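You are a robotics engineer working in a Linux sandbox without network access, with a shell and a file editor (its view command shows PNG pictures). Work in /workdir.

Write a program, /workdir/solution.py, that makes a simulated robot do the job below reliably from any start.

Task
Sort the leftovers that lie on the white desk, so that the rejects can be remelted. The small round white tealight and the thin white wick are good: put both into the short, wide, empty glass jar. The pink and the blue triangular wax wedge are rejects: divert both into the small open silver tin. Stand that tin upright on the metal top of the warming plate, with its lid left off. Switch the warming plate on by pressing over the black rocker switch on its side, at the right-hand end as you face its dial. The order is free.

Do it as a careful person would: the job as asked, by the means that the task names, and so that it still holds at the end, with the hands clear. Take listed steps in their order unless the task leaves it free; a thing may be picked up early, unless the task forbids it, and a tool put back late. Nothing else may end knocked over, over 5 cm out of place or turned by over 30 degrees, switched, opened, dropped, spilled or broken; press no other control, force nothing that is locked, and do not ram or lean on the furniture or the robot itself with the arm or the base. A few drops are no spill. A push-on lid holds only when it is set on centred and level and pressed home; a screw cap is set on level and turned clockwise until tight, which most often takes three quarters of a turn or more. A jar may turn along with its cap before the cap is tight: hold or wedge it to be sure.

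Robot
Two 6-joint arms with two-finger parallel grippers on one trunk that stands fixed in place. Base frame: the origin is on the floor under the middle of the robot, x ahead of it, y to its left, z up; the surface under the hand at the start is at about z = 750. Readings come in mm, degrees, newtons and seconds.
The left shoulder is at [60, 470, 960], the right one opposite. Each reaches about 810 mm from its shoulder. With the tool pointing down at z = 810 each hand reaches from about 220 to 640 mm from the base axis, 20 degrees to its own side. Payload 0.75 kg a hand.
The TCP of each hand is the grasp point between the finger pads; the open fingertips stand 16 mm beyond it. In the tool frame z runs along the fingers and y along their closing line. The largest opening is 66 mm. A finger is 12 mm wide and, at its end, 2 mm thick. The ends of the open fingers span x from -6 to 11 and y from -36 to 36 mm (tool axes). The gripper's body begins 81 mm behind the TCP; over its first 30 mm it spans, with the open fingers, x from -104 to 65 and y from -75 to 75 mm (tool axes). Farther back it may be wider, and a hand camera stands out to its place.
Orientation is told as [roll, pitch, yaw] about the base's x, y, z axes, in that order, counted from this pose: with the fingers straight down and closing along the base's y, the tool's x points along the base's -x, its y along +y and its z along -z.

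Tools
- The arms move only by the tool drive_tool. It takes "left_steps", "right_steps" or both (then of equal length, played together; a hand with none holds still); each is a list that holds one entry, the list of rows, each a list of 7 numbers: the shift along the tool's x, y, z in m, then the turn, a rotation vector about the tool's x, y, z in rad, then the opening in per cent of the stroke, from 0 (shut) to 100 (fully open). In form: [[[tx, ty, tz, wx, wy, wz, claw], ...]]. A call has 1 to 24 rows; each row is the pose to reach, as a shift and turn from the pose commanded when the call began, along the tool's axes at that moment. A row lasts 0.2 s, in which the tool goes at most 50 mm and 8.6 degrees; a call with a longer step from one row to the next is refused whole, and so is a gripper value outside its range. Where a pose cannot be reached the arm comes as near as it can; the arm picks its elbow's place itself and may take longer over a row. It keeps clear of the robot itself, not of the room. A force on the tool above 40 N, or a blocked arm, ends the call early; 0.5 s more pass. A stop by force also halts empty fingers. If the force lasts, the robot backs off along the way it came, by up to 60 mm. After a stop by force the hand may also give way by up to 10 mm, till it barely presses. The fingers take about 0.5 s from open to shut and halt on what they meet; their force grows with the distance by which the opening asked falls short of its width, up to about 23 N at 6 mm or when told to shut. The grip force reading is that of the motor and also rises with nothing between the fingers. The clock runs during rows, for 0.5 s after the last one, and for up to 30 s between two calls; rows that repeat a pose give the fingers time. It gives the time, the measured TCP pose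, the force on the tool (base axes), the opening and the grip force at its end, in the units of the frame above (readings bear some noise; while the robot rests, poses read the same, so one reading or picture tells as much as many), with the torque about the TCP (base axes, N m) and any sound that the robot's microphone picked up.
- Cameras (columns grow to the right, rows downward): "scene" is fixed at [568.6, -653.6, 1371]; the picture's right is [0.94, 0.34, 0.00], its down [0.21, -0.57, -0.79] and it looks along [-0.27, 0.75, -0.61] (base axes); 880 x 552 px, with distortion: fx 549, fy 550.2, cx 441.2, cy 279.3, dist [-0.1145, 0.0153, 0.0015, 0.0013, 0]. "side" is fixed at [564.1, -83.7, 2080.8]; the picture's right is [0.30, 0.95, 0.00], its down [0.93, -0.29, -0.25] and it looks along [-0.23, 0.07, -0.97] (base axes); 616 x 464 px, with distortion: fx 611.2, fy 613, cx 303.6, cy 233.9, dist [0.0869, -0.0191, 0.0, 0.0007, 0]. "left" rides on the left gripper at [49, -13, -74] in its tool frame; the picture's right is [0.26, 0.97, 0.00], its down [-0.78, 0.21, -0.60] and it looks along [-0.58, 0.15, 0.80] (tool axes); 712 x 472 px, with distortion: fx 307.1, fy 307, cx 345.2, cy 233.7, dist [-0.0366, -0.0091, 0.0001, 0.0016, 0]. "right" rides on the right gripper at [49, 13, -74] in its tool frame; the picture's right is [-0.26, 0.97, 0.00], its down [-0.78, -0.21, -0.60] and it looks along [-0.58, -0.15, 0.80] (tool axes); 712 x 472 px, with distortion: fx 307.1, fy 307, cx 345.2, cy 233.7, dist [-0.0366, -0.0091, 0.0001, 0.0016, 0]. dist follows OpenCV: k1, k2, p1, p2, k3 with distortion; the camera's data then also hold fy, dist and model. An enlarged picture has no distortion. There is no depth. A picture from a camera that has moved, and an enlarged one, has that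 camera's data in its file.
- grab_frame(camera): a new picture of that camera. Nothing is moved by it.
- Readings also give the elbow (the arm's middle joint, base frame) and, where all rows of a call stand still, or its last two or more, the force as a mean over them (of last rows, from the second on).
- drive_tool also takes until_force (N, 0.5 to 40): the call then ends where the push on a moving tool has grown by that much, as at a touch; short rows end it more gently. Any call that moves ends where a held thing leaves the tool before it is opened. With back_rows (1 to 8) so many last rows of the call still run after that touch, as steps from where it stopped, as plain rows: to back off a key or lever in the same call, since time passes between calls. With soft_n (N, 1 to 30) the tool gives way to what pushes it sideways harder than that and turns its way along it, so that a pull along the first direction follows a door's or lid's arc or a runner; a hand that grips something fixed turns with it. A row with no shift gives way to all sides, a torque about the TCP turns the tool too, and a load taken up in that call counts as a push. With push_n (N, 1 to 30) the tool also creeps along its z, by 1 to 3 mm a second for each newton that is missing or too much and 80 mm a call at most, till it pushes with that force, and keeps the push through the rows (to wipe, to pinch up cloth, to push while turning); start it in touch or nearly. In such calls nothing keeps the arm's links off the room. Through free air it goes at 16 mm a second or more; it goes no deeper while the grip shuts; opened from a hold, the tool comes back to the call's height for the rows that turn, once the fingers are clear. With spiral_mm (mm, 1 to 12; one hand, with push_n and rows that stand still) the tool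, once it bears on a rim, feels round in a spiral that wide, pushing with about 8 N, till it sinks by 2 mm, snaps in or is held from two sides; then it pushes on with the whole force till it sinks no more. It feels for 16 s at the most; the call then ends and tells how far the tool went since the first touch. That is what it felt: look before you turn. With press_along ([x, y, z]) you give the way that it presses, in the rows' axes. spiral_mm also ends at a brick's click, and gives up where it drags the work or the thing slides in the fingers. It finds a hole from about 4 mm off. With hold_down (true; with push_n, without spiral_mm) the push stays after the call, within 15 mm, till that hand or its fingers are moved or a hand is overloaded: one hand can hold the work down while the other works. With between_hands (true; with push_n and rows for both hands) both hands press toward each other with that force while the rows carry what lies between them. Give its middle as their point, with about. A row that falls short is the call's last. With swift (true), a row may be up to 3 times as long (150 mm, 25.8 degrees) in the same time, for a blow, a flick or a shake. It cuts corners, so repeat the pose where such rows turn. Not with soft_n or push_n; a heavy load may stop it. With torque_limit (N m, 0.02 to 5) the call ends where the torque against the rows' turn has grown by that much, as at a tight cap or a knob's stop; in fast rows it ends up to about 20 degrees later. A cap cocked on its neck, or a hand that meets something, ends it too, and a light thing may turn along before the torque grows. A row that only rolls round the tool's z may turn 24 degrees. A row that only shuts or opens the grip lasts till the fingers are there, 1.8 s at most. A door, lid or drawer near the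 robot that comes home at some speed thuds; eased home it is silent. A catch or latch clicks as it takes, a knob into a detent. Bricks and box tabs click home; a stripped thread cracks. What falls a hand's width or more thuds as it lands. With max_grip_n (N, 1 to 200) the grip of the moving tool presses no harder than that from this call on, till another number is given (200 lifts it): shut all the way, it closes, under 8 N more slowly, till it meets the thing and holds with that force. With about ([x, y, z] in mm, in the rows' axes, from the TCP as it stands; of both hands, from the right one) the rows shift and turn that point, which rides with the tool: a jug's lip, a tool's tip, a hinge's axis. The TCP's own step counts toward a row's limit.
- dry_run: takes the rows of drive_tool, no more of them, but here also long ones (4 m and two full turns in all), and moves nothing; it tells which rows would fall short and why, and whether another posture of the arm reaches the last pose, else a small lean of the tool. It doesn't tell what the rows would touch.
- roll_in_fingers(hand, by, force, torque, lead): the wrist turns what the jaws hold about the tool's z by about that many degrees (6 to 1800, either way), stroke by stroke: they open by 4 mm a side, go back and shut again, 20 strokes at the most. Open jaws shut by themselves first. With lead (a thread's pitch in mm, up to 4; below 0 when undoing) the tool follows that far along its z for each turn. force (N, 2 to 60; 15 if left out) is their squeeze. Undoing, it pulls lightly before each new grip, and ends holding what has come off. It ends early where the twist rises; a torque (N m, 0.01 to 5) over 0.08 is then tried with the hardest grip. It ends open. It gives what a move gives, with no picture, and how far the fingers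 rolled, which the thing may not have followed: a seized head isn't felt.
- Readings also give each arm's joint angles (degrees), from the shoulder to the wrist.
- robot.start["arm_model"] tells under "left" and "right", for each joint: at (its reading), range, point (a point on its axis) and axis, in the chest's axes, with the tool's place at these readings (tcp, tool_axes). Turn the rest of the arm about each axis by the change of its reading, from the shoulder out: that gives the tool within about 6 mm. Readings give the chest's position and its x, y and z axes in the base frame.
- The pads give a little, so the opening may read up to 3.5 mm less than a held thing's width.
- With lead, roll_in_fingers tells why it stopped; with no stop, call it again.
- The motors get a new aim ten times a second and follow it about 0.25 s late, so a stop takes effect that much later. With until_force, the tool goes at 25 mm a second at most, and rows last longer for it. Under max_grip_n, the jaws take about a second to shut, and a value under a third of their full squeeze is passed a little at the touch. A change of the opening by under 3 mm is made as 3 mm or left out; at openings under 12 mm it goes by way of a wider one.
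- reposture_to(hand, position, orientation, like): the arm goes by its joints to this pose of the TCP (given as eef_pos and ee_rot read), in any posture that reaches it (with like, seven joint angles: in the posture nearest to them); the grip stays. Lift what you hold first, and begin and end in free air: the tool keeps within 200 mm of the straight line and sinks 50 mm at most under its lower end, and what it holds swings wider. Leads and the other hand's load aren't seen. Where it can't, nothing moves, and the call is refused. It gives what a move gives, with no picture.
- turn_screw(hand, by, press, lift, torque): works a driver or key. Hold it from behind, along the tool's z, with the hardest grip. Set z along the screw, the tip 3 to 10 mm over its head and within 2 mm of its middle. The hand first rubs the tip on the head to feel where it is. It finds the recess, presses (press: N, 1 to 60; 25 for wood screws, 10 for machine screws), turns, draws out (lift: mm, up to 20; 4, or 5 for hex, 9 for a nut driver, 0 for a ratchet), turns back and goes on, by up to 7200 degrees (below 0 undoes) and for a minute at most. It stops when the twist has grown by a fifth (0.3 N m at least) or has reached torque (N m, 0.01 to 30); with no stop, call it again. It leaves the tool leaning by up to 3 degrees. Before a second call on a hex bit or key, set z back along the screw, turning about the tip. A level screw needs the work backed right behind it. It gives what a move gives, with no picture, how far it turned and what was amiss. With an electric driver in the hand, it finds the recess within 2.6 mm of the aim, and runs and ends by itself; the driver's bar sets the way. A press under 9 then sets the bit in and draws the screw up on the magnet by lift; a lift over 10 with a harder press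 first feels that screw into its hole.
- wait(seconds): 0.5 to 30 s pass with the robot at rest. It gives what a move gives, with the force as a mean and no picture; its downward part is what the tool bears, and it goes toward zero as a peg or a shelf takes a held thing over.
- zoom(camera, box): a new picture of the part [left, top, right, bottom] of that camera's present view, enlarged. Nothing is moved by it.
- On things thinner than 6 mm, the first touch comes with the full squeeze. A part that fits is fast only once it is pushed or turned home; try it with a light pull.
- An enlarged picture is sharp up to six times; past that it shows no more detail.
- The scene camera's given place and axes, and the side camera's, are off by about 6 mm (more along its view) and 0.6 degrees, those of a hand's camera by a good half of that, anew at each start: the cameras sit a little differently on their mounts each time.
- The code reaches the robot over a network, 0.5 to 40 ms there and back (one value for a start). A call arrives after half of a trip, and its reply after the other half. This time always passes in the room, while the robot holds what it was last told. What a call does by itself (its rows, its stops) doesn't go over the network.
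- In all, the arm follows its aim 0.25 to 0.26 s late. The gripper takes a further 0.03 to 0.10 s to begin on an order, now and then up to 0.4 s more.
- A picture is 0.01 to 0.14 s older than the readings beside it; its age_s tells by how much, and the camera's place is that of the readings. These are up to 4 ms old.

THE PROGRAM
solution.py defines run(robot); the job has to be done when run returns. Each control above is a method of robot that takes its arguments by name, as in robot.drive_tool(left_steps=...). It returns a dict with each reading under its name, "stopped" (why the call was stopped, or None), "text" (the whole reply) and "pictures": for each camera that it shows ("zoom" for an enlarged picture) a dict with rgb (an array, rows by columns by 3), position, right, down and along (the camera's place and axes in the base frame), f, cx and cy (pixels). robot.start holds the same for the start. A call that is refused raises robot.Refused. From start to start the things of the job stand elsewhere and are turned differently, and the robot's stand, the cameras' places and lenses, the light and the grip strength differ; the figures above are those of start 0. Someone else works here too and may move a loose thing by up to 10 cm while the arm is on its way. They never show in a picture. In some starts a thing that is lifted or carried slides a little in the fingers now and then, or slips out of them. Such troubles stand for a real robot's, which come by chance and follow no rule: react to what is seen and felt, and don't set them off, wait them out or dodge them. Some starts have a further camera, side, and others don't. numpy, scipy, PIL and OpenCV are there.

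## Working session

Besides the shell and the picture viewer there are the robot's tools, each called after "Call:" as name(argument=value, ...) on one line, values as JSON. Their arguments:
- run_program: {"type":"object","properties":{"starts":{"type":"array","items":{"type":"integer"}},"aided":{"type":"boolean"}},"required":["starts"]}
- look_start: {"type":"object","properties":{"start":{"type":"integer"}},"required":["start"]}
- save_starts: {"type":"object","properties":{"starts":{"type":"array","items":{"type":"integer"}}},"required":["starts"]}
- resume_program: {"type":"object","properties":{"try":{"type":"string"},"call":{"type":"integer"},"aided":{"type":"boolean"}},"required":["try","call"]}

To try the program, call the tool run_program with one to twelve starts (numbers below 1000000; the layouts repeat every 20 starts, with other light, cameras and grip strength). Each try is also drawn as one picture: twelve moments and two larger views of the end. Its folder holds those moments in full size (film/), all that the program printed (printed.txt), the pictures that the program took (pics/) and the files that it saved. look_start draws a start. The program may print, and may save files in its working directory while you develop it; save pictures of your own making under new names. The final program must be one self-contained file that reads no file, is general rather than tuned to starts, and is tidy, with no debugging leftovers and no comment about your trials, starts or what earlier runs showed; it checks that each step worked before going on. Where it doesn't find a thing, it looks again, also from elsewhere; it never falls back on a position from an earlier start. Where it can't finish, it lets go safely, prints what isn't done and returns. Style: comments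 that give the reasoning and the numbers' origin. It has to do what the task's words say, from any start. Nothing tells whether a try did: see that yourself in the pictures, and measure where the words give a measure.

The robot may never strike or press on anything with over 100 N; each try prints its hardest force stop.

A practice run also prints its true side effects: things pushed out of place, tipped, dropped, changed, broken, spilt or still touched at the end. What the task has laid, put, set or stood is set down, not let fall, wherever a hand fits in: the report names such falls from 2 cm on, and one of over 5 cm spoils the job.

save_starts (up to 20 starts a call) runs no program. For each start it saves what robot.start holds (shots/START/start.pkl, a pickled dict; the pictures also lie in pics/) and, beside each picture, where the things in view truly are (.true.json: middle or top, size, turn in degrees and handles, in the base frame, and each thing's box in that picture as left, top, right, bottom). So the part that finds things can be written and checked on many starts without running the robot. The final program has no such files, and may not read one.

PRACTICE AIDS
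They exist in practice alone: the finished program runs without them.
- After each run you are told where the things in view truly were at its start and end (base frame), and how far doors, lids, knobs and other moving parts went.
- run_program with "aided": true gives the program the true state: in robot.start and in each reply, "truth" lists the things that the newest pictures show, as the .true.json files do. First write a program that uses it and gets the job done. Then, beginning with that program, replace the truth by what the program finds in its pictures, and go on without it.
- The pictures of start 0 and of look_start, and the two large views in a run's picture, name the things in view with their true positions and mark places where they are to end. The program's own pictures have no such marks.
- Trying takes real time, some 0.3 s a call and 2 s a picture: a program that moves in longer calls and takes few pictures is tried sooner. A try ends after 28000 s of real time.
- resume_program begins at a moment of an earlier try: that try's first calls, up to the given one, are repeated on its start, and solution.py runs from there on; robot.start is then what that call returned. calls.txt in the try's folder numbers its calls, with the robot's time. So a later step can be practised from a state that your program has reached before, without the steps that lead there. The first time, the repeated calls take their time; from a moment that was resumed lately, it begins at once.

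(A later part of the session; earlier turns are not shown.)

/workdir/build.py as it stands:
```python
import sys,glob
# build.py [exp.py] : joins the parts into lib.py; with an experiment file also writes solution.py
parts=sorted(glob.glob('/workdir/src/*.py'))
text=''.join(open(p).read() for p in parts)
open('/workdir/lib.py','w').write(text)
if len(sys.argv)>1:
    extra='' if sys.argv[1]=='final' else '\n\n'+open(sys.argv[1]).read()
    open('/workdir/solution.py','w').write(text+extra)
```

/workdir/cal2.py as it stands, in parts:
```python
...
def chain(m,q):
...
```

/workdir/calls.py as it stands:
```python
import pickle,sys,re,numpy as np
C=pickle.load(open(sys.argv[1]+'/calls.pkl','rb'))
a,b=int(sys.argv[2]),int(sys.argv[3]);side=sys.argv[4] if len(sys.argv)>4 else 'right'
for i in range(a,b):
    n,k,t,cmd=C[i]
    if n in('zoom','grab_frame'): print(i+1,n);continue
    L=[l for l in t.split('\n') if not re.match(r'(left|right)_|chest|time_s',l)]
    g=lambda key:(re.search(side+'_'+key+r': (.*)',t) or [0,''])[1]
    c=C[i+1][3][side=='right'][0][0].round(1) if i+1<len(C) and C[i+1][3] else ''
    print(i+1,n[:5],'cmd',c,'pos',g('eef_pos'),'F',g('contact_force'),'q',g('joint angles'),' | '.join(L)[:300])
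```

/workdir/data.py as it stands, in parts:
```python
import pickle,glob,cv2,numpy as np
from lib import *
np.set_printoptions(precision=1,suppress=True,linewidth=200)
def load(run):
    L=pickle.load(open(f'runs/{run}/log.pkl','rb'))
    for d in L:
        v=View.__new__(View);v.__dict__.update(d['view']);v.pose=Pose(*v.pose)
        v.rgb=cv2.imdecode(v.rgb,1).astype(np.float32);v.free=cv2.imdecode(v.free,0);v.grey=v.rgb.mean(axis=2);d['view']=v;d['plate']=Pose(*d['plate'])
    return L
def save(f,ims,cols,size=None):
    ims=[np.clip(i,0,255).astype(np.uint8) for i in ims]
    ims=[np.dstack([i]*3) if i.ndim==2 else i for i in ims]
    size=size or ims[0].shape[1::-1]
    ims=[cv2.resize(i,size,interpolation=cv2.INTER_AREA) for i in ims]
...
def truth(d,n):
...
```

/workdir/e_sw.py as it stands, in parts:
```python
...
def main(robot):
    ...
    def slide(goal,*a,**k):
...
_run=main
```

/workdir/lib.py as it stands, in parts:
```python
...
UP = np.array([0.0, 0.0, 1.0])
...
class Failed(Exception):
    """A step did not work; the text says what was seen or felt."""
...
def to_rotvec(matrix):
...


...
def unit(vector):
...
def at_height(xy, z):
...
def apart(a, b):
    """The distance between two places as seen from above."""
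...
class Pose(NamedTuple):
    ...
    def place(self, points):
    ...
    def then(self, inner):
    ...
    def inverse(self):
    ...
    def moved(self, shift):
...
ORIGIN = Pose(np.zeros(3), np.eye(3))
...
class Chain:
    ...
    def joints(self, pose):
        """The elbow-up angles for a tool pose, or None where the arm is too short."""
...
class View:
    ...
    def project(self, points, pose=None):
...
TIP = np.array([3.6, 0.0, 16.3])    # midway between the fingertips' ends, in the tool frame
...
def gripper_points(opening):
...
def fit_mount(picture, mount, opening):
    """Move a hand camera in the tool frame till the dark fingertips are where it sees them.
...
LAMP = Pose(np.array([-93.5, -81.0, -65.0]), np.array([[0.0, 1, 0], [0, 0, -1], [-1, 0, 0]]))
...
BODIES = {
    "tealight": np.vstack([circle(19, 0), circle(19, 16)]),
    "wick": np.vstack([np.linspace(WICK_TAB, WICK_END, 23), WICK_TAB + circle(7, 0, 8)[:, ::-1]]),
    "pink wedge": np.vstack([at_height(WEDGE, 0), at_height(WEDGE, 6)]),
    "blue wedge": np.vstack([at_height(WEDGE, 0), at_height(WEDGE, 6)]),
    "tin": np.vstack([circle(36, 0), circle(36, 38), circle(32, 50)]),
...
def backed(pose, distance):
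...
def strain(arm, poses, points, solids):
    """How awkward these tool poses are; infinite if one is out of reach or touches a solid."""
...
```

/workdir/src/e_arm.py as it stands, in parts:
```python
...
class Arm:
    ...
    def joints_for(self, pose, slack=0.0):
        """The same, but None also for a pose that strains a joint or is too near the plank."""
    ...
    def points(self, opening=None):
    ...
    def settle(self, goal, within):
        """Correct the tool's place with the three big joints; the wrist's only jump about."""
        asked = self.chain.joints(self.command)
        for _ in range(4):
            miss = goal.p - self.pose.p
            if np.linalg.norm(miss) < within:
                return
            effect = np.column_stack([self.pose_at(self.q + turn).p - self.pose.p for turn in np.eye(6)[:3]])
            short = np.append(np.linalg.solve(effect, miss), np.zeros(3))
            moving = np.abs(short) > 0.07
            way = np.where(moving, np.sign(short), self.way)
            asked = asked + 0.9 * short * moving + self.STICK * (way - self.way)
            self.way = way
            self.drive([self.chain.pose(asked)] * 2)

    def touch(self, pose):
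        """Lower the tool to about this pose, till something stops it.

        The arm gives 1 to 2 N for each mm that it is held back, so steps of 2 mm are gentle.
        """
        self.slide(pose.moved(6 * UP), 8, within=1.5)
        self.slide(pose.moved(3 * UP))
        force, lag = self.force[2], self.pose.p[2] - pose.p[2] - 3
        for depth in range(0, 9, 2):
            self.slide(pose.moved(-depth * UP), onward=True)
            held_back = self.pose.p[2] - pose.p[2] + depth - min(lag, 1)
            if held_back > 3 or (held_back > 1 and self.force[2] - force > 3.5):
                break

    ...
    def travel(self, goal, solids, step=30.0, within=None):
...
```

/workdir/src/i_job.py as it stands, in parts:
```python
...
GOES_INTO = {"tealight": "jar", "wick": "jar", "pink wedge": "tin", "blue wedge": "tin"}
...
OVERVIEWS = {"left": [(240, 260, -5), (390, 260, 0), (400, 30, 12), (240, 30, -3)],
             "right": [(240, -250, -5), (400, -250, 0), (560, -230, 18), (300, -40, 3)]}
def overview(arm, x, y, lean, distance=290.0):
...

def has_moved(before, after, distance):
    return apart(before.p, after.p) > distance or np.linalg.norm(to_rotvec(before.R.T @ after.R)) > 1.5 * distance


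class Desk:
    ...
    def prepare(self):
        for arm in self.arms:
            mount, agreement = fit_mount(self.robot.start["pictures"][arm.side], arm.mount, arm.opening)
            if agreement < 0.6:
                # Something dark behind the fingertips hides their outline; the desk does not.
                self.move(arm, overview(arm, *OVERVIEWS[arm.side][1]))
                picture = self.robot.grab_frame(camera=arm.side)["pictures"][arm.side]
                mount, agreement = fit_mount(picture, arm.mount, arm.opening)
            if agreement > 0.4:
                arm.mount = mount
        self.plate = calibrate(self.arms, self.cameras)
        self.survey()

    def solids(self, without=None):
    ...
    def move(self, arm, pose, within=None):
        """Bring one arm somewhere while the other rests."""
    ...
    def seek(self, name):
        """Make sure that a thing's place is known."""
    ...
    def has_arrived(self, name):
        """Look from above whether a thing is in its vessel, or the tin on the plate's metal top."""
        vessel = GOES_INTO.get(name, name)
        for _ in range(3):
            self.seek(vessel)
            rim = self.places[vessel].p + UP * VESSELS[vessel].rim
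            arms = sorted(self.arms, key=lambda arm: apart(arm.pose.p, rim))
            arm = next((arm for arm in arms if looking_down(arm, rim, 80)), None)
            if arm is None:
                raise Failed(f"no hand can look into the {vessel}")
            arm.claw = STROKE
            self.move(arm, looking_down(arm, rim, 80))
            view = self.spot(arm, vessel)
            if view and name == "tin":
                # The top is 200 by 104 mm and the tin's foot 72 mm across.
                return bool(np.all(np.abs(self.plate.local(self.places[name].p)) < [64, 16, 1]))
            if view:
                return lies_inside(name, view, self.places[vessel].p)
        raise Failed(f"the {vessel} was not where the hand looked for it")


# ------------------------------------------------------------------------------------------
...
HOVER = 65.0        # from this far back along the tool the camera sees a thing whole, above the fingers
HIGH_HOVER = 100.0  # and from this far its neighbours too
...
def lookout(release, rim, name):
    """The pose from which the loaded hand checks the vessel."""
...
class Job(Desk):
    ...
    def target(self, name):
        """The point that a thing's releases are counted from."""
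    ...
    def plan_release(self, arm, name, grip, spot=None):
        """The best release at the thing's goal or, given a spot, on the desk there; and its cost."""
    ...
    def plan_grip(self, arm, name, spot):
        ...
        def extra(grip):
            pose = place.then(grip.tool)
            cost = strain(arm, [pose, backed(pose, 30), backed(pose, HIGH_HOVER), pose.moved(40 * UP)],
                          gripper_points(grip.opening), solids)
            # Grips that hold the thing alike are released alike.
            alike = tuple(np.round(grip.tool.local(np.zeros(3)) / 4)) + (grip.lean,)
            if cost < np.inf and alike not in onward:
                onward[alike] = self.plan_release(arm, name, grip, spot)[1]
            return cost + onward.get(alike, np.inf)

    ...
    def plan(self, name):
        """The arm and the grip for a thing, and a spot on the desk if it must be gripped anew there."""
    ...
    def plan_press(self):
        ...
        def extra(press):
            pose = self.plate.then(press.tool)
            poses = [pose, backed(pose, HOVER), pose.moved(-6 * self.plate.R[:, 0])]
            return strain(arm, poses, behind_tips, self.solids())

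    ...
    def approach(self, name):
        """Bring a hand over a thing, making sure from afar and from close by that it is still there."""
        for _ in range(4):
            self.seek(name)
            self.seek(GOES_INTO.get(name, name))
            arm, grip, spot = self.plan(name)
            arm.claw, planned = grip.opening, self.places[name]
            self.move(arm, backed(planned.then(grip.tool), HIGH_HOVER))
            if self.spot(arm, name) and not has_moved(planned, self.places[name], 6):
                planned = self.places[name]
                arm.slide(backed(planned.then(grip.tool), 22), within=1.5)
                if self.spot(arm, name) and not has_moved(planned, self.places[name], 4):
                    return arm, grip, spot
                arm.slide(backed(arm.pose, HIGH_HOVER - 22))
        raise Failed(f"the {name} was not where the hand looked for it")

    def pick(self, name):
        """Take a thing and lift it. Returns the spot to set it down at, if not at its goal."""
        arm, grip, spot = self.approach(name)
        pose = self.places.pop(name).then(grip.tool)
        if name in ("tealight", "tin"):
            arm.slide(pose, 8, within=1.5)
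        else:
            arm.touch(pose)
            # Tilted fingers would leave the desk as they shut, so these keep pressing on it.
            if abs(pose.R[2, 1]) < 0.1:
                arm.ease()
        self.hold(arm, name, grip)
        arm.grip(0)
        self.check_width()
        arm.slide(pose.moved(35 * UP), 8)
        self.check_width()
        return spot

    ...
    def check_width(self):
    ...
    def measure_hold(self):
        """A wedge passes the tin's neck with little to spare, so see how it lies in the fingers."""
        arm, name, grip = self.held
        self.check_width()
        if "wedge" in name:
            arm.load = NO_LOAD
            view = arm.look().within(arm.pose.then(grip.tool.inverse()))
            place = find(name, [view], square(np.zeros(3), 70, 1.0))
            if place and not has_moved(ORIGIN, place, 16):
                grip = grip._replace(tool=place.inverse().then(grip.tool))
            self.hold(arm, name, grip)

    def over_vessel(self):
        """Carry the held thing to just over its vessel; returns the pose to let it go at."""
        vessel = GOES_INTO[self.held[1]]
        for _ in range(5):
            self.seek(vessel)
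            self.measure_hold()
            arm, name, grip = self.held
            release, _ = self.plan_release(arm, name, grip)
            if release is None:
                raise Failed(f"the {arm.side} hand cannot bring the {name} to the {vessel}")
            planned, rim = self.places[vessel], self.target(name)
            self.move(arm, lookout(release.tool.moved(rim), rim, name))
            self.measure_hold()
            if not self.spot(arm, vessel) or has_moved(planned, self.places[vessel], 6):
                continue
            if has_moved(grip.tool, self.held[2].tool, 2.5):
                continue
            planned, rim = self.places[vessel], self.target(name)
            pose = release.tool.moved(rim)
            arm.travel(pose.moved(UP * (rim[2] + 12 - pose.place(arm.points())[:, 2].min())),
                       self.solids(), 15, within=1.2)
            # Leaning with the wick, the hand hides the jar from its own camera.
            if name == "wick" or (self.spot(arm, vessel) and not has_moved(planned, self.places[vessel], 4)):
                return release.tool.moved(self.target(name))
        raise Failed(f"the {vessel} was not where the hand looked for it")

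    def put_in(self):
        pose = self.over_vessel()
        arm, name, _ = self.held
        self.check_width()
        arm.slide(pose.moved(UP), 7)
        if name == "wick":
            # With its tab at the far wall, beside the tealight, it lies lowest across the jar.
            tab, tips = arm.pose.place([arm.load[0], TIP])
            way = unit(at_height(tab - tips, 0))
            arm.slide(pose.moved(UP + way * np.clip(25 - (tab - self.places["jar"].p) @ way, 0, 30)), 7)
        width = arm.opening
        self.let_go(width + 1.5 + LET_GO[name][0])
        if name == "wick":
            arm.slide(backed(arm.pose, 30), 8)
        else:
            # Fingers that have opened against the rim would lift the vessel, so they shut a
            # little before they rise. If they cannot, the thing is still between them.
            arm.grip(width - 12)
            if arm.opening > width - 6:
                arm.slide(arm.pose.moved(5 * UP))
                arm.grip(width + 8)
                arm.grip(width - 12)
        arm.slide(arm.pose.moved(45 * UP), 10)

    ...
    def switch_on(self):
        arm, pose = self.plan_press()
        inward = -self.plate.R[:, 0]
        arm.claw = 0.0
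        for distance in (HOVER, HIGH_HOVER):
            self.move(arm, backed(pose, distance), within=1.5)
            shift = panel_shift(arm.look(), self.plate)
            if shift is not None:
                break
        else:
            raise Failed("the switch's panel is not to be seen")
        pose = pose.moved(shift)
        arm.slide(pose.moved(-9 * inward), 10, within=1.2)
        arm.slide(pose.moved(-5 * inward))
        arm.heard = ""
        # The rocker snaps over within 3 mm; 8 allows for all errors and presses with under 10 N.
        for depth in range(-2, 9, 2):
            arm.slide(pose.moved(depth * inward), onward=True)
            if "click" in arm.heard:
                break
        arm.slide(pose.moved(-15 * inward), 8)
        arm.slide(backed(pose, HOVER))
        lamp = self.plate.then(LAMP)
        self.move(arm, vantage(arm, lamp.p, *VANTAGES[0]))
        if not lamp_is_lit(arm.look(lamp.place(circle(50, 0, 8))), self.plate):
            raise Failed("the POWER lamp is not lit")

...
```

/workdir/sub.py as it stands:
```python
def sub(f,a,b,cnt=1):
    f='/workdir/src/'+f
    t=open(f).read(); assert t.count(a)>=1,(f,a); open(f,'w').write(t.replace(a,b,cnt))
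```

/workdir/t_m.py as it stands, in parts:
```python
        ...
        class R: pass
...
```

View /tmp/a.png

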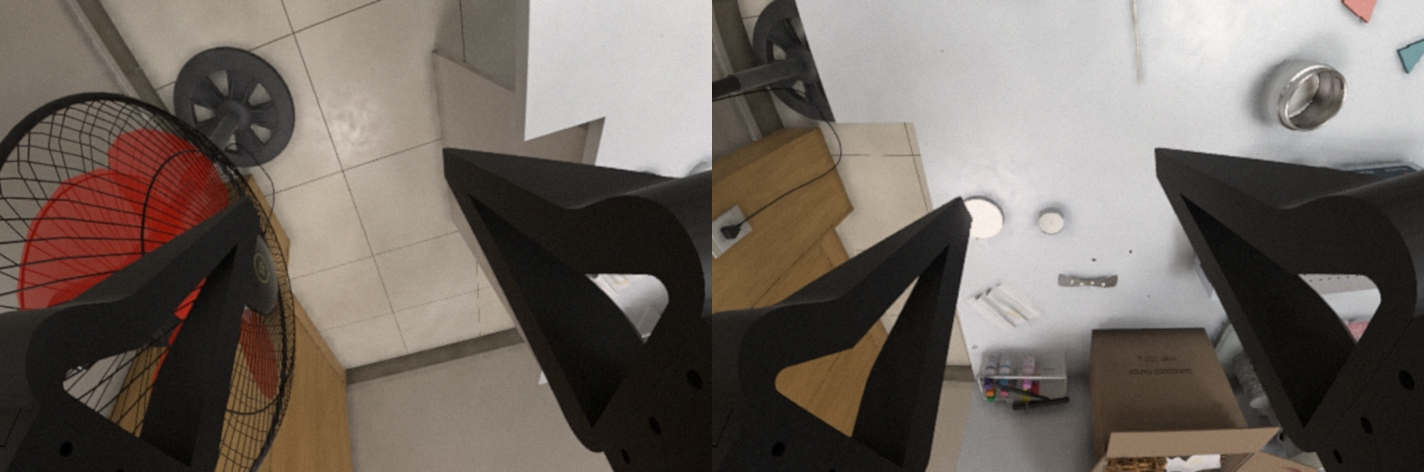

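```bash
cd /workdir && python3 calls.py runs/019_start35 85 99 right | cut -c1-135; grep -h "wick right\|wick left" runs/019_*/trace.txt | cut -c1-80; grep -h "MOVED\|arrived wick" runs/019_*/trace.txt; sed -n '/wick right/,/arrived wick/p' runs/019_start32/trace.txt
```

```text
86 drive cmd [280.9 -78.8 794.3] pos [278.7, -83.3, 790.2] F [-5.7, -10.8, 6.0] q [67.3, 29.2, 0.0, 105.9, -25.1, 38.3, 69.2] right joi
87 drive cmd [276.6 -78.6 806.3] pos [276.5, -85.6, 788.3] F [6.6, 13.6, -6.9] q [67.4, 29.2, 0.0, 106.4, -24.8, 38.2, 69.2] right join
88 drive cmd [279.6 -71.1 812.4] pos [277.8, -80.6, 792.4] F [1.8, 2.3, -7.8] q [67.4, 29.0, 0.0, 105.7, -24.7, 38.3, 69.3] right joint
89 drive cmd [276.1 -79.8 806.3] pos [274.8, -87.3, 788.5] F [6.2, 13.3, -7.1] q [67.6, 28.9, 0.0, 106.9, -25.1, 38.1, 69.4] right join
90 drive cmd [280.8 -77.3 795.8] pos [278.7, -80.5, 792.2] F [-5.1, -12.1, 2.6] q [67.3, 29.0, 0.0, 105.8, -24.9, 38.0, 69.4] right joi
91 grab_frame
92 drive cmd [285.  -77.3 779. ] pos [282.6, -81.3, 776.0] F [-4.9, -6.6, 6.7] q [66.9, 31.4, 0.0, 105.3, -25.8, 36.4, 70.1] right join
93 drive cmd [278.5 -83.1 774.2] pos [279.9, -83.3, 774.1] F [1.7, 0.5, 4.2] q [67.0, 31.5, 0.0, 105.8, -25.8, 36.4, 69.9] right joints
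94 drive cmd [284.6 -77.3 778.9] pos [282.7, -80.9, 775.2] F [-4.9, -11.4, 3.6] q [66.9, 31.6, 0.0, 105.2, -25.9, 36.4, 70.1] right joi
95 drive cmd [280.5 -77.6 790.8] pos [279.1, -82.6, 773.3] F [5.8, 10.2, -9.9] q [67.1, 31.6, 0.0, 105.6, -25.4, 36.4, 69.7] right join
96 drive cmd [287.3 -72.8 796.4] pos [282.2, -82.7, 775.1] F [-1.1, 1.6, -8.0] q [66.9, 31.5, 0.0, 105.6, -26.2, 36.4, 70.4] right join
97 drive cmd [284.3 -77.2 775.8] pos [282.7, -81.1, 772.4] F [-3.3, -6.5, 6.5] q [66.8, 31.9, 0.0, 105.4, -26.1, 35.8, 70.1] right join
98 drive cmd [277.2 -78.4 812.6] pos [276.4, -83.5, 794.2] F [5.5, 10.0, -10.0] q [67.6, 28.6, 0.0, 105.9, -24.6, 39.2, 69.0] right joi
99 drive cmd [279.6 -75.  844.7] pos [276.7, -83.4, 823.7] F [-0.5, 0.7, -9.6] q [67.6, 24.9, 0.0, 105.1, -22.7, 43.4, 66.1] right join
  125 plan 80 wick right lean 15 w 2.5 14.5 tilt -12 None
  125 plan 82 wick right lean 25 w 2.5 20.5 tilt 0 None
  128 plan 78 wick right lean 5 w 2.5 20.5 tilt 0 None
  124 plan 77 wick right lean 25 w 2.5 20.5 tilt 0 None
  133 plan 80 wick right lean 25 w 2.5 20.5 tilt 0 None
  131 plan 84 wick left lean 25 w 2.5 20.5 tilt 0 None
  127 plan 83 wick right lean 15 w 2.5 20.5 tilt 0 None
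  174 plan 127 wick right lean 5 w 2.5 20.5 tilt 0 None
  132 plan 87 wick left lean 25 w 2.5 20.5 tilt 0 None
  120 plan 78 wick right lean 25 w 2.5 20.5 tilt 0 None
  126 plan 81 wick right lean 25 w 2.5 20.5 tilt 0 None
  143 plan 90 wick right lean 25 w 2.5 20.5 tilt 0 None
  172 arrived wick True [351.0, -308.0, 806.0] 54
  172 arrived wick True [293.0, -322.0, 821.0] 50
  186 arrived wick True [272.0, -114.0, 805.0] 55
  174   MOVED jar [7. 3. 0.] [774, 73]
  180 arrived wick True [285.0, -270.0, 819.0] 47
  183 arrived wick True [268.0, -185.0, 820.0] 48
  233 arrived wick True [320.0, -165.0, 820.0] 48
  193 arrived wick True [280.0, -172.0, 821.0] 50
  168 arrived wick True [417.0, -358.0, 820.0] 49
  181 arrived wick True [224.0, -293.0, 820.0] 48
  124 plan 77 wick right lean 25 w 2.5 20.5 tilt 0 None
  133  spot 80 True wick[ 368. -171.]14° e[7.2 5.5]0°
  133 plan 80 wick right lean 25 w 2.5 20.5 tilt 0 None
  136  spot 82 True wick[ 371. -170.]14° e[10.1  5.9]0°
  140  spot 85 True wick[ 371. -170.]14° e[9.6 6.2]0°
  155  picked 98 1.4
  155  hold 1.4 [-20.8   0.   30.3] -90
  164  hold 1.4 [-20.8   0.   30.3] -90
  164  spot 101 True jar[ 290. -264.] e[2.9 1.5]
  174   MOVED jar [7. 3. 0.] [774, 73]
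  174  letgo 106 1.4 lean 46 low 779.1
  180  spot 111 True jar[ 297. -262.] e[3.1 1.3]
  180 arrived wick True [285.0, -270.0, 819.0] 47
```

```bash
cd /workdir && for r in 29 30 31 34 35 36 37 39; do grep -h -E "survey 5|arrived tealight|lean 4.* low|lean 5.* low" runs/019_start$r/trace.txt | cut -c6-62 | tr '\n' ' '; grep -h "tealight right\|tealight left" runs/019_start$r/trace.txt | cut -c22-40; done; cat > t_v.py <<'E'
from data import *
ims=[]
for r in (29,30,34,36,37,39):
    D=[d for d in load(f'019_start{r}') if d['tag']=='spot jar' and not d['held']]
    for d in D[:2]:
        v=d['view'];uv=v.project(np.array([d['T']['jar']['centre']]))[0];h=110
        a=np.pad(v.rgb,((200,200),(200,200),(0,0)));x,y=(uv+200).astype(int);ims.append(a[y-h:y+h,x-h:x+h])
save('/tmp/a.png',ims,6)
E
python3 t_v.py
```

```text
 survey 58 jar[ 352. -305.] e[-3.3  0.5] tin[234.  56.] e  arrived tealight True [352.0, -308.0, 765.0] 0 t right lean 0 w 38
 survey 58 jar[ 305. -314.] e[-1.3  0.2] tin[373.  94.] e  arrived tealight True [302.0, -317.0, 765.0] 0   letgo 106 1.4 lean 46 low 780.1 t right lean 0 w 38
 survey 58 jar[ 272. -106.] e[2.3 3.7] tin[238. 157.] e[-  arrived tealight True [274.0, -101.0, 765.0] 0   letgo 102 1.5 lean 55 low 786.1 t right lean 28 w 3
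 survey 58 jar[ 268. -172.] e[0.9 2.4] tin[304. 167.] e[-  arrived tealight True [269.0, -170.0, 765.0] 0   letgo 105 1.6 lean 45 low 778.3 t right lean 10 w 3
 survey 58 jar[ 329. -169.] e[-1.8  0.9] tin[319.  90.] e  arrived tealight True [344.0, -163.0, 765.0] 0   letgo 143 1.6 lean 45 low 784.1 t right lean 10 w 3
 survey 58 jar[ 279. -163.] e[-0.3 -4.1] tin[349. 157.] e  arrived tealight True [278.0, -160.0, 765.0] 0   letgo 112 1.4 lean 45 low 776.3 t right lean 20 w 3
 survey 56 jar[ 429. -363.] e[3.2 3.7] tin[359.  35.] e[0  arrived tealight True [424.0, -369.0, 765.0] 0   letgo 102 1.5 lean 46 low 780.7 t right lean 0 w 38
 survey 56 jar[ 224. -285.] e[-7.7 -0.1] tin[251.  30.] e  arrived tealight True [229.0, -287.0, 765.0] 0   letgo 109 1.4 lean 46 low 777.9 t right lean 0 w 38
```

View /tmp/a.png

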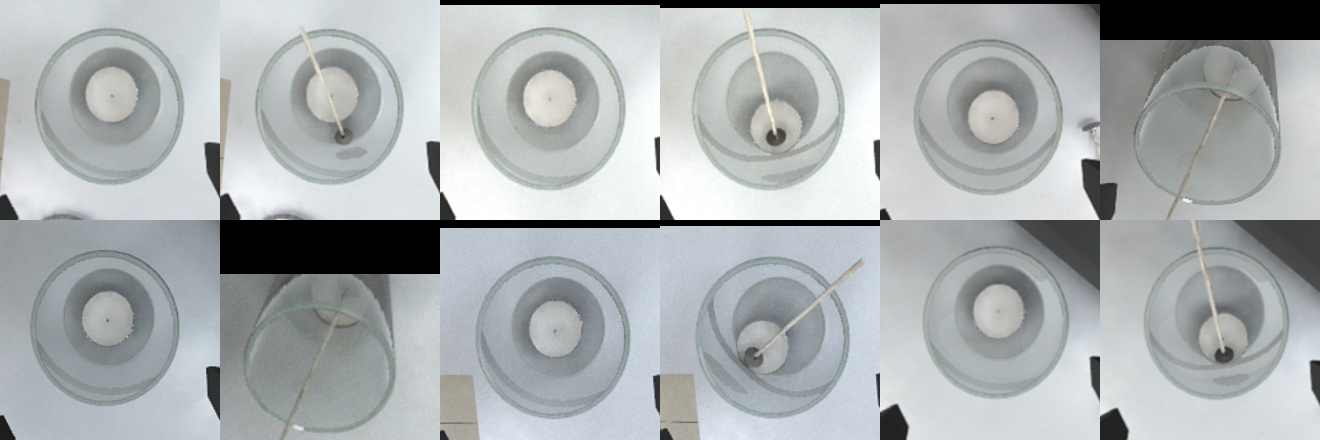

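```bash
cd /workdir && python3 - <<'E'
from sub import sub
sub('i_job.py','''        for arm in self.arms:
            mount, agreement = fit_mount(self.robot.start["pictures"][arm.side], arm.mount, arm.opening)
            if agreement < 0.6:
                # Something dark behind the fingertips hides their outline; the desk does not.
                self.move(arm, overview(arm, *OVERVIEWS[arm.side][1]))
                picture = self.robot.grab_frame(camera=arm.side)["pictures"][arm.side]
                mount, agreement = fit_mount(picture, arm.mount, arm.opening)
            if agreement > 0.4:
                arm.mount = mount
''','''        for arm in self.arms:
            fits = [fit_mount(self.robot.start["pictures"][arm.side], arm.mount, arm.opening)]
            # Dark things behind the fingertips hide part of their outline; the desk does not.
            for stop in OVERVIEWS[arm.side][::-1]:
                if fits[-1][1] < 0.93:
                    self.move(arm, overview(arm, *stop))
                    picture = self.robot.grab_frame(camera=arm.side)["pictures"][arm.side]
                    fits.append(fit_mount(picture, arm.mount, arm.opening))
            arm.mount, _ = max(fits, key=lambda fit: fit[1])
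''')
sub('e_arm.py','''        asked = self.chain.joints(self.command)
        for _ in range(4):''','''        asked, stick, turned = self.chain.joints(self.command), self.STICK, np.zeros(6, bool)
        for _ in range(4):''')
sub('e_arm.py','''            asked = asked + 0.9 * short * moving + self.STICK * (way - self.way)
            self.way = way
''','''            # A joint that overshot on turning back sticks less than was allowed for.
            stick = np.where(turned & (way != self.way), np.maximum(stick - np.abs(short) / 2, 0), stick)
            asked = asked + 0.9 * short * moving + stick * (way - self.way)
            turned, self.way = way != self.way, way
''')
sub('e_arm.py','''            self.slide(pose.moved(-depth * UP), onward=True)
''','''            if depth > 4 and self.joints_for(pose.moved(-depth * UP), 6) is None:
                break
            self.slide(pose.moved(-depth * UP), onward=True)
''')
sub('i_job.py','''            cost = strain(arm, [pose, backed(pose, 30), backed(pose, HIGH_HOVER), pose.moved(40 * UP)],
                          gripper_points(grip.opening), solids)
''','''            poses = [pose, pose.moved(-4 * UP), backed(pose, 30), backed(pose, HIGH_HOVER), pose.moved(40 * UP)]
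            cost = strain(arm, poses, gripper_points(grip.opening), solids)
''')
sub('i_job.py','''        for _ in range(4):
            self.seek(name)
            self.seek(GOES_INTO.get(name, name))
            arm, grip, spot = self.plan(name)
            arm.claw, planned = grip.opening, self.places[name]
            self.move(arm, backed(planned.then(grip.tool), HIGH_HOVER))
            if self.spot(arm, name) and not has_moved(planned, self.places[name], 6):
                planned = self.places[name]
                arm.slide(backed(planned.then(grip.tool), 22), within=1.5)
                if self.spot(arm, name) and not has_moved(planned, self.places[name], 4):
                    return arm, grip, spot
                arm.slide(backed(arm.pose, HIGH_HOVER - 22))
''','''        def confirmed(leeway):
            planned = self.places[name]
            return (self.spot(arm, name) and not has_moved(name, planned, self.places[name], leeway)
                    and arm.joints_for(self.places[name].then(grip.tool).moved(-4 * UP), 4) is not None)

        for _ in range(5):
            self.seek(name)
            self.seek(GOES_INTO.get(name, name))
            arm, grip, spot = self.plan(name)
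            arm.claw = grip.opening
            self.move(arm, backed(self.places[name].then(grip.tool), HIGH_HOVER))
            if confirmed(8):
                hover = arm.pose
                arm.slide(backed(self.places[name].then(grip.tool), 22))
                if confirmed(5):
                    return arm, grip, spot
                arm.slide(hover)
''')
sub('i_job.py','''def has_moved(before, after, distance):
    return apart(before.p, after.p) > distance or np.linalg.norm(to_rotvec(before.R.T @ after.R)) > 1.5 * distance
''','''def has_moved(name, before, after, distance):
    """Whether any point of a thing lies farther than so many mm apart in two places of it."""
    return np.linalg.norm(before.place(BODIES[name]) - after.place(BODIES[name]), axis=1).max() > distance
''')
sub('i_job.py','''        arm.slide(pose.moved(35 * UP), 8)
        self.check_width()
''','''        arm.slide(pose.moved(35 * UP), 8)
        self.measure_hold()
''')
sub('i_job.py','not has_moved(ORIGIN, place, 16)','not has_moved(name, ORIGIN, place, 20)')
t=open('src/i_job.py').read()
a=t.index('        vessel = GOES_INTO[self.held[1]]');b=t.index('        raise Failed(f"the {vessel} was not where the hand looked for it")\n\n    def put_in')
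t=t[:a]+'''        vessel = GOES_INTO[self.held[1]]
        for _ in range(6):
            self.seek(vessel)
            arm, name, grip = self.held
            release, _ = self.plan_release(arm, name, grip)
            if release is None:
                raise Failed(f"the {arm.side} hand cannot bring the {name} to the {vessel}")
            planned, rim = self.places[vessel], self.target(name)
            self.move(arm, lookout(release.tool.moved(rim), rim, name))
            self.measure_hold()
            if (not self.spot(arm, vessel) or has_moved(vessel, planned, self.places[vessel], 6)
                    or has_moved(name, grip.tool.inverse(), self.held[2].tool.inverse(), 3)):
                continue
            measured, rim = self.places[vessel], self.target(name)
            pose = release.tool.moved(rim)
            arm.travel(pose.moved(UP * (rim[2] + 12 - pose.place(arm.points())[:, 2].min())),
                       self.solids(), 15, within=1.2)
            # From here the load hides half of the rim, and the leaning hand with the wick all of
            # it. So this look only tells that the vessel is still there.
            if name == "wick" or self.spot(arm, vessel):
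                self.places[vessel] = measured
                return pose
'''+t[b:]
open('src/i_job.py','w').write(t)
sub('i_job.py','''        arm.slide(pose.moved(UP), 7)
        if name == "wick":
            # With its tab at the far wall, beside the tealight, it lies lowest across the jar.
            tab, tips = arm.pose.place([arm.load[0], TIP])
            way = unit(at_height(tab - tips, 0))
            arm.slide(pose.moved(UP + way * np.clip(25 - (tab - self.places["jar"].p) @ way, 0, 30)), 7)
''','''        if name == "wick":
            # With its tab at the far wall, beside the tealight, it lies lowest across the jar.
            # It goes there once it is through the mouth and before it can touch the tealight.
            tab, tips = pose.place([arm.load[0], TIP])
            way = unit(at_height(tab - tips, 0))
            arm.slide(pose.moved(20 * UP), 7)
            pose = pose.moved(way * np.clip(25 - (tab - self.places["jar"].p) @ way, 0, 30))
            arm.slide(pose.moved(20 * UP), 7)
        arm.slide(pose.moved(UP), 7)
''')
t=open('src/i_job.py').read()
a=t.index('        pose = pose.moved(shift)\n');b=t.index('        lamp = self.plate.then(LAMP)')
t=t[:a]+'''        pose = aim = pose.moved(shift)
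        # A run-up sets every joint moving the way that it goes on in the press.
        arm.slide(pose.moved(-24 * inward), 10)
        arm.slide(pose.moved(-7 * inward), 6)
        arm.heard = ""
        # The rocker snaps over when the arm is held back by about 5 mm, a few newtons.
        for depth in range(-5, 14, 2):
            miss = pose.p - arm.pose.p
            if "click" in arm.heard or miss @ inward + depth - 2 > 9:
                break
            aim = aim.moved(0.5 * np.clip(miss - inward * (miss @ inward), -2, 2))
            arm.slide(aim.moved(depth * inward), onward=True)
        # Its lower half now stands out, and the tips dip as the joints turn back: so away and up.
        arm.slide(pose.moved(7 * UP - 15 * inward), 8)
        arm.slide(backed(pose, HOVER))
'''+t[b:]
open('src/i_job.py','w').write(t)
sub('i_job.py','self.move(arm, backed(pose, distance), within=1.5)','self.move(arm, backed(pose, distance))')
sub('i_job.py','poses = [pose, backed(pose, HOVER), pose.moved(-6 * self.plate.R[:, 0])]','poses = [pose, backed(pose, HOVER), pose.moved(-6 * self.plate.R[:, 0]), pose.moved(24 * self.plate.R[:, 0])]')
E
python3 build.py e_sw.py
```

```text
(no output)
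```

Call:
run_program(starts=[32,37], aided=true)

```text
start 32: the program ran to its end; ended at 83 s after 62 calls; force stops 0; side effects: none; picture: runs/021_start32/film.png
truly, at the start (base frame, mm): tealight middle [601.0, -264.0, 758.0], turned -136.0 degrees; empty candle jar middle [286.0, -265.0, 794.0], turned 97.0 degrees; waxed wick middle [361.0, -176.0, 758.0], turned 14.0 degrees; wax wedge middle [318.0, 59.0, 753.0], turned 178.0 degrees; candle tin middle [415.0, 17.0, 775.0], turned -133.0 degrees; wax wedge middle [355.0, 159.0, 753.0], turned 50.0 degrees; warming plate top [587.0, 109.0, 862.0], turned -82.0 degrees; warming plate switch middle [618.0, -44.0, 806.0], turned to -0.0 degrees (shut 0.0, open 24.0); warming plate dial middle [502.0, 75.0, 795.0], turned to 0.0 degrees (shut 0.0, open 210.0); fan rotor middle [473.0, -960.0, 824.0], turned to 0.0 degrees (shut 0.0, open 360.0); warming plate middle [591.0, 101.0, 806.0], turned -82.0 degrees; fan head middle [474.0, -971.0, 824.0], turned to -0.0 degrees (shut 0.0, open 25.0); fan dial middle [474.0, -1116.0, 890.0], turned to 0.0 degrees (shut 0.0, open 120.0); heat gun middle [550.0, 402.0, 774.0], turned -103.0 degrees
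truly, at the end (base frame, mm): tealight middle [601.0, -264.0, 758.0], turned -136.0 degrees; empty candle jar middle [286.0, -265.0, 794.0], turned 97.0 degrees; waxed wick middle [361.0, -176.0, 758.0], turned 14.0 degrees; wax wedge middle [318.0, 59.0, 753.0], turned 178.0 degrees; candle tin middle [415.0, 17.0, 775.0], turned -133.0 degrees; wax wedge middle [355.0, 159.0, 753.0], turned 50.0 degrees; warming plate top [587.0, 109.0, 862.0], turned -82.0 degrees; warming plate switch middle [618.0, -44.0, 806.0], turned to -0.0 degrees (shut 0.0, open 24.0); warming plate dial middle [502.0, 75.0, 795.0], turned to 0.0 degrees (shut 0.0, open 210.0); heat gun switch middle [558.0, 441.0, 803.0], turned to -0.0 degrees (shut 0.0, open 24.0); heat gun cord middle [598.0, 651.0, 947.0]; wax wedge middle [311.0, 670.0, 753.0], turned 50.0 degrees; heat gun middle [550.0, 402.0, 774.0], turned -103.0 degrees; wax wedge middle [264.0, 676.0, 753.0], turned -75.0 degrees; wax wedge middle [353.0, 705.0, 753.0], turned -80.0 degrees; wax wedge middle [293.0, 710.0, 753.0], turned 110.0 degrees
truly, parts that move: warming plate switch turns from 0 (shut) to 24 (open) degrees: -0 at the start, -0 to 7.7 on the way, -0 at the end; warming plate dial turns from 0 (shut) to 210 (open) degrees: 0 at the start, 0 to 0 on the way, 0 at the end; fan rotor turns from 0 (shut) to 360 (open) degrees: 0 at the start, 0 to 0 on the way, 0 at the end; fan head turns from 0 (shut) to 25 (open) degrees: -0 at the start, -0 to -0 on the way, -0 at the end; fan dial turns from 0 (shut) to 120 (open) degrees: 0 at the start, 0 to 0 on the way, 0 at the end; heat gun switch turns from 0 (shut) to 24 (open) degrees: -0 at the start, -0 to -0 on the way, -0 at the end; front box flap turns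 from 0 (shut) to 200 (open) degrees: 181.1 at the start, 181.1 to 181.1 on the way, 181.1 at the end; tare key slides from 0 (shut) to 2 (open) mm: -0 at the start, -0 to -0 on the way, -0 at the end
sw: the POWER lamp is not lit

start 37: the program ran to its end; ended at 74 s after 55 calls; force stops 0; side effects: none; picture: runs/021_start37/film.png
truly, at the start (base frame, mm): tealight middle [496.0, -259.0, 758.0], turned -7.0 degrees; empty candle jar middle [426.0, -367.0, 794.0], turned 91.0 degrees; waxed wick middle [381.0, -175.0, 758.0], turned 179.0 degrees; wax wedge middle [362.0, -64.0, 753.0], turned 175.0 degrees; candle tin middle [359.0, 32.0, 775.0], turned 118.0 degrees; wax wedge middle [408.0, 153.0, 753.0], turned 116.0 degrees; warming plate top [587.0, 109.0, 862.0], turned -82.0 degrees; warming plate switch middle [618.0, -45.0, 806.0], turned to -0.0 degrees (shut 0.0, open 24.0); warming plate dial middle [502.0, 75.0, 795.0], turned to 0.0 degrees (shut 0.0, open 210.0); warming plate middle [591.0, 101.0, 806.0], turned -82.0 degrees; heat gun middle [550.0, 402.0, 774.0], turned -103.0 degrees; candle tin lid middle [600.0, -370.0, 755.0], turned -90.0 degrees
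truly, at the end (base frame, mm): tealight middle [496.0, -259.0, 758.0], turned -7.0 degrees; empty candle jar middle [426.0, -367.0, 794.0], turned 91.0 degrees; waxed wick middle [381.0, -175.0, 758.0], turned 179.0 degrees; wax wedge middle [362.0, -64.0, 753.0], turned 175.0 degrees; candle tin middle [359.0, 32.0, 775.0], turned 118.0 degrees; wax wedge middle [408.0, 153.0, 753.0], turned 116.0 degrees; warming plate top [587.0, 109.0, 862.0], turned -82.0 degrees; warming plate switch middle [618.0, -45.0, 806.0], turned to 24.0 degrees (shut 0.0, open 24.0); warming plate dial middle [502.0, 75.0, 795.0], turned to 0.0 degrees (shut 0.0, open 210.0); heat gun switch middle [558.0, 440.0, 803.0], turned to -0.0 degrees (shut 0.0, open 24.0); heat gun cord middle [598.0, 651.0, 947.0]; wax wedge middle [311.0, 670.0, 753.0], turned 50.0 degrees; heat gun middle [550.0, 402.0, 774.0], turned -103.0 degrees; wax wedge middle [264.0, 676.0, 753.0], turned -75.0 degrees; wax wedge middle [353.0, 705.0, 753.0], turned -80.0 degrees; wax wedge middle [293.0, 710.0, 753.0], turned 110.0 degrees
truly, parts that move: warming plate switch turns from 0 (shut) to 24 (open) degrees: -0 at the start, -0 to 24 on the way, 24 at the end; warming plate dial turns from 0 (shut) to 210 (open) degrees: 0 at the start, 0 to 0 on the way, 0 at the end; heat gun switch turns from 0 (shut) to 24 (open) degrees: -0 at the start, -0 to -0 on the way, -0 at the end; front box flap turns from 0 (shut) to 200 (open) degrees: 181.1 at the start, 181.1 to 181.1 on the way, 181.1 at the end; tare key slides from 0 (shut) to 2 (open) mm: -0 at the start, -0 to -0 on the way, -0 at the end
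```

```bash
cd /workdir && cut -c6- runs/021_start32/trace.txt runs/021_start37/trace.txt | sed 's/  */ /g; s/ q \[.*\] panel/ panel/'
```

```text
 err [-1.5 -0.3 -0.2 5.5 -0.9 0.4 0.6 -1.6 -0.6 -0.2 -0.1 0. -0.2 -0.4 0.1] z [-0.8 0.4 -0.5]
 panel [2.1 0.3 1. ]
 goal [24. 2.1 1. ] is [24. 2.5 2.2] F [ 8.3 -23.3 7.1] panel [0. 2.2 1.4]
 goal [7. 2.1 1. ] is [7. 2. 3.3] F [ 7.6 -23.1 8. ] panel [0. 2.1 1.5]
 goal [5. 2.2 0. ] is [4.3 2.1 1.9] F [ 8.6 -22.2 6.9] panel [0. 2.4 1.4]
 goal [ 3. 2.2 -0.4] is [3.1 2. 1.2] F [ 8.3 -23.3 7.7] panel [0. 2.3 1.2]
 goal [ 1. 2.2 -0.5] is [0.7 2.5 0.9] F [ 6.7 -16.6 7. ] panel [0. 2.1 1.5]
 goal [-1. 2. -0.5] is [0.5 2.9 0.8] F [ 7.7 -18.8 6.5] panel [0. 2.1 1.5]
 goal [-3. 1.6 -0.4] is [0.6 5.2 1.1] F [ 3.6 -5. 4.4] panel [0. 2.4 1.2]
 goal [-4.9 0.5 -0.4] is [-0.1 5.6 1.1] F [ 4.4 -4.3 4.5] panel [0. 2.5 1.2]
 goal [-6.8 -0.5 -0.4] is [-0.5 5.8 0.8] F [ 5.3 -1.8 3.8] panel [-0. 2.5 1.2]
 goal [-8.7 -1.5 -0.3] is [-1.4 5.8 0.9] F [1.5 6.9 1.4] panel [-0. 2. 1.4]
 goal [-10.6 -2.5 -0.2] is [-1.8 6.1 1. ] F [ 0.4 13.4 0.3] panel [0. 2.5 1.3]
 call 57 None ['heard: click']
 goal [15. 2.1 8. ] is [15.6 1.1 2.9] F [ -9. 24.5 -12.6] panel [0. 1.7 1.2]
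 goal [ 49.7 -26.6 31.5] is [ 50. -27.2 27. ] F [-7.3 21.8 -9.9] panel [0. 2.1 1.2]
 PRINT sw: the POWER lamp is not lit
 err [-0.3 -0.2 0.3 2.4 -1.9 -0. -0. -0.1 -0.7 -0.3 0.1 -0. -0.2 -0.5 0.4] z [-0.8 0.4 -0.5]
 panel [0.3 0. 0.5]
 goal [24. 0.3 0.5] is [22.6 -1.1 2.5] F [ 7.6 -22.2 7.4] panel [0. 0. 0.9]
 goal [7. 0.3 0.5] is [ 5.5 -1. 2.1] F [ 7.3 -22.3 8.3] panel [ 0. -0.1 0.9]
 goal [ 5. 0.9 -0.1] is [ 4.1 -0.4 1. ] F [ 8.5 -21.5 7.4] panel [0. 0.4 1. ]
 goal [ 3. 1.2 -0.3] is [2. 1.1 0.8] F [ 9.4 -22.7 6.8] panel [-0. -0.2 1. ]
 goal [ 1. 0.8 -0.3] is [-0.3 0.8 0.3] F [ 9.2 -22.3 7.2] panel [0. 0.1 1. ]
 goal [-1. 0.5 -0.1] is [-0.6 1.2 0.3] F [ 8.4 -21.6 7.2] panel [-0. 0. 1.]
 goal [-3. 0.1 0.1] is [-0.6 1.7 0.1] F [ 5.3 -8.2 5.1] panel [0. 0.1 1. ]
 goal [-5. -0.6 0.3] is [-0.7 2. -0.1] F [ 8.6 -13.4 5.5] panel [0. 0.2 0.9]
 call 48 None ['heard: click']
 goal [-7. -1.4 0.7] is [-3.4 1. -0.3] F [ 6.3 -10.9 5.1] panel [ 0. -0.2 1.1]
 goal [15. 0.3 7.5] is [16.5 -0.6 3.4] F [ -8.4 23.4 -11.9] panel [0. 0.1 0.8]
 goal [ 49.7 -28.4 31.1] is [ 50.8 -28.8 27.8] F [-6.5 20.4 -9.8] panel [0. 0.2 0.8]
```

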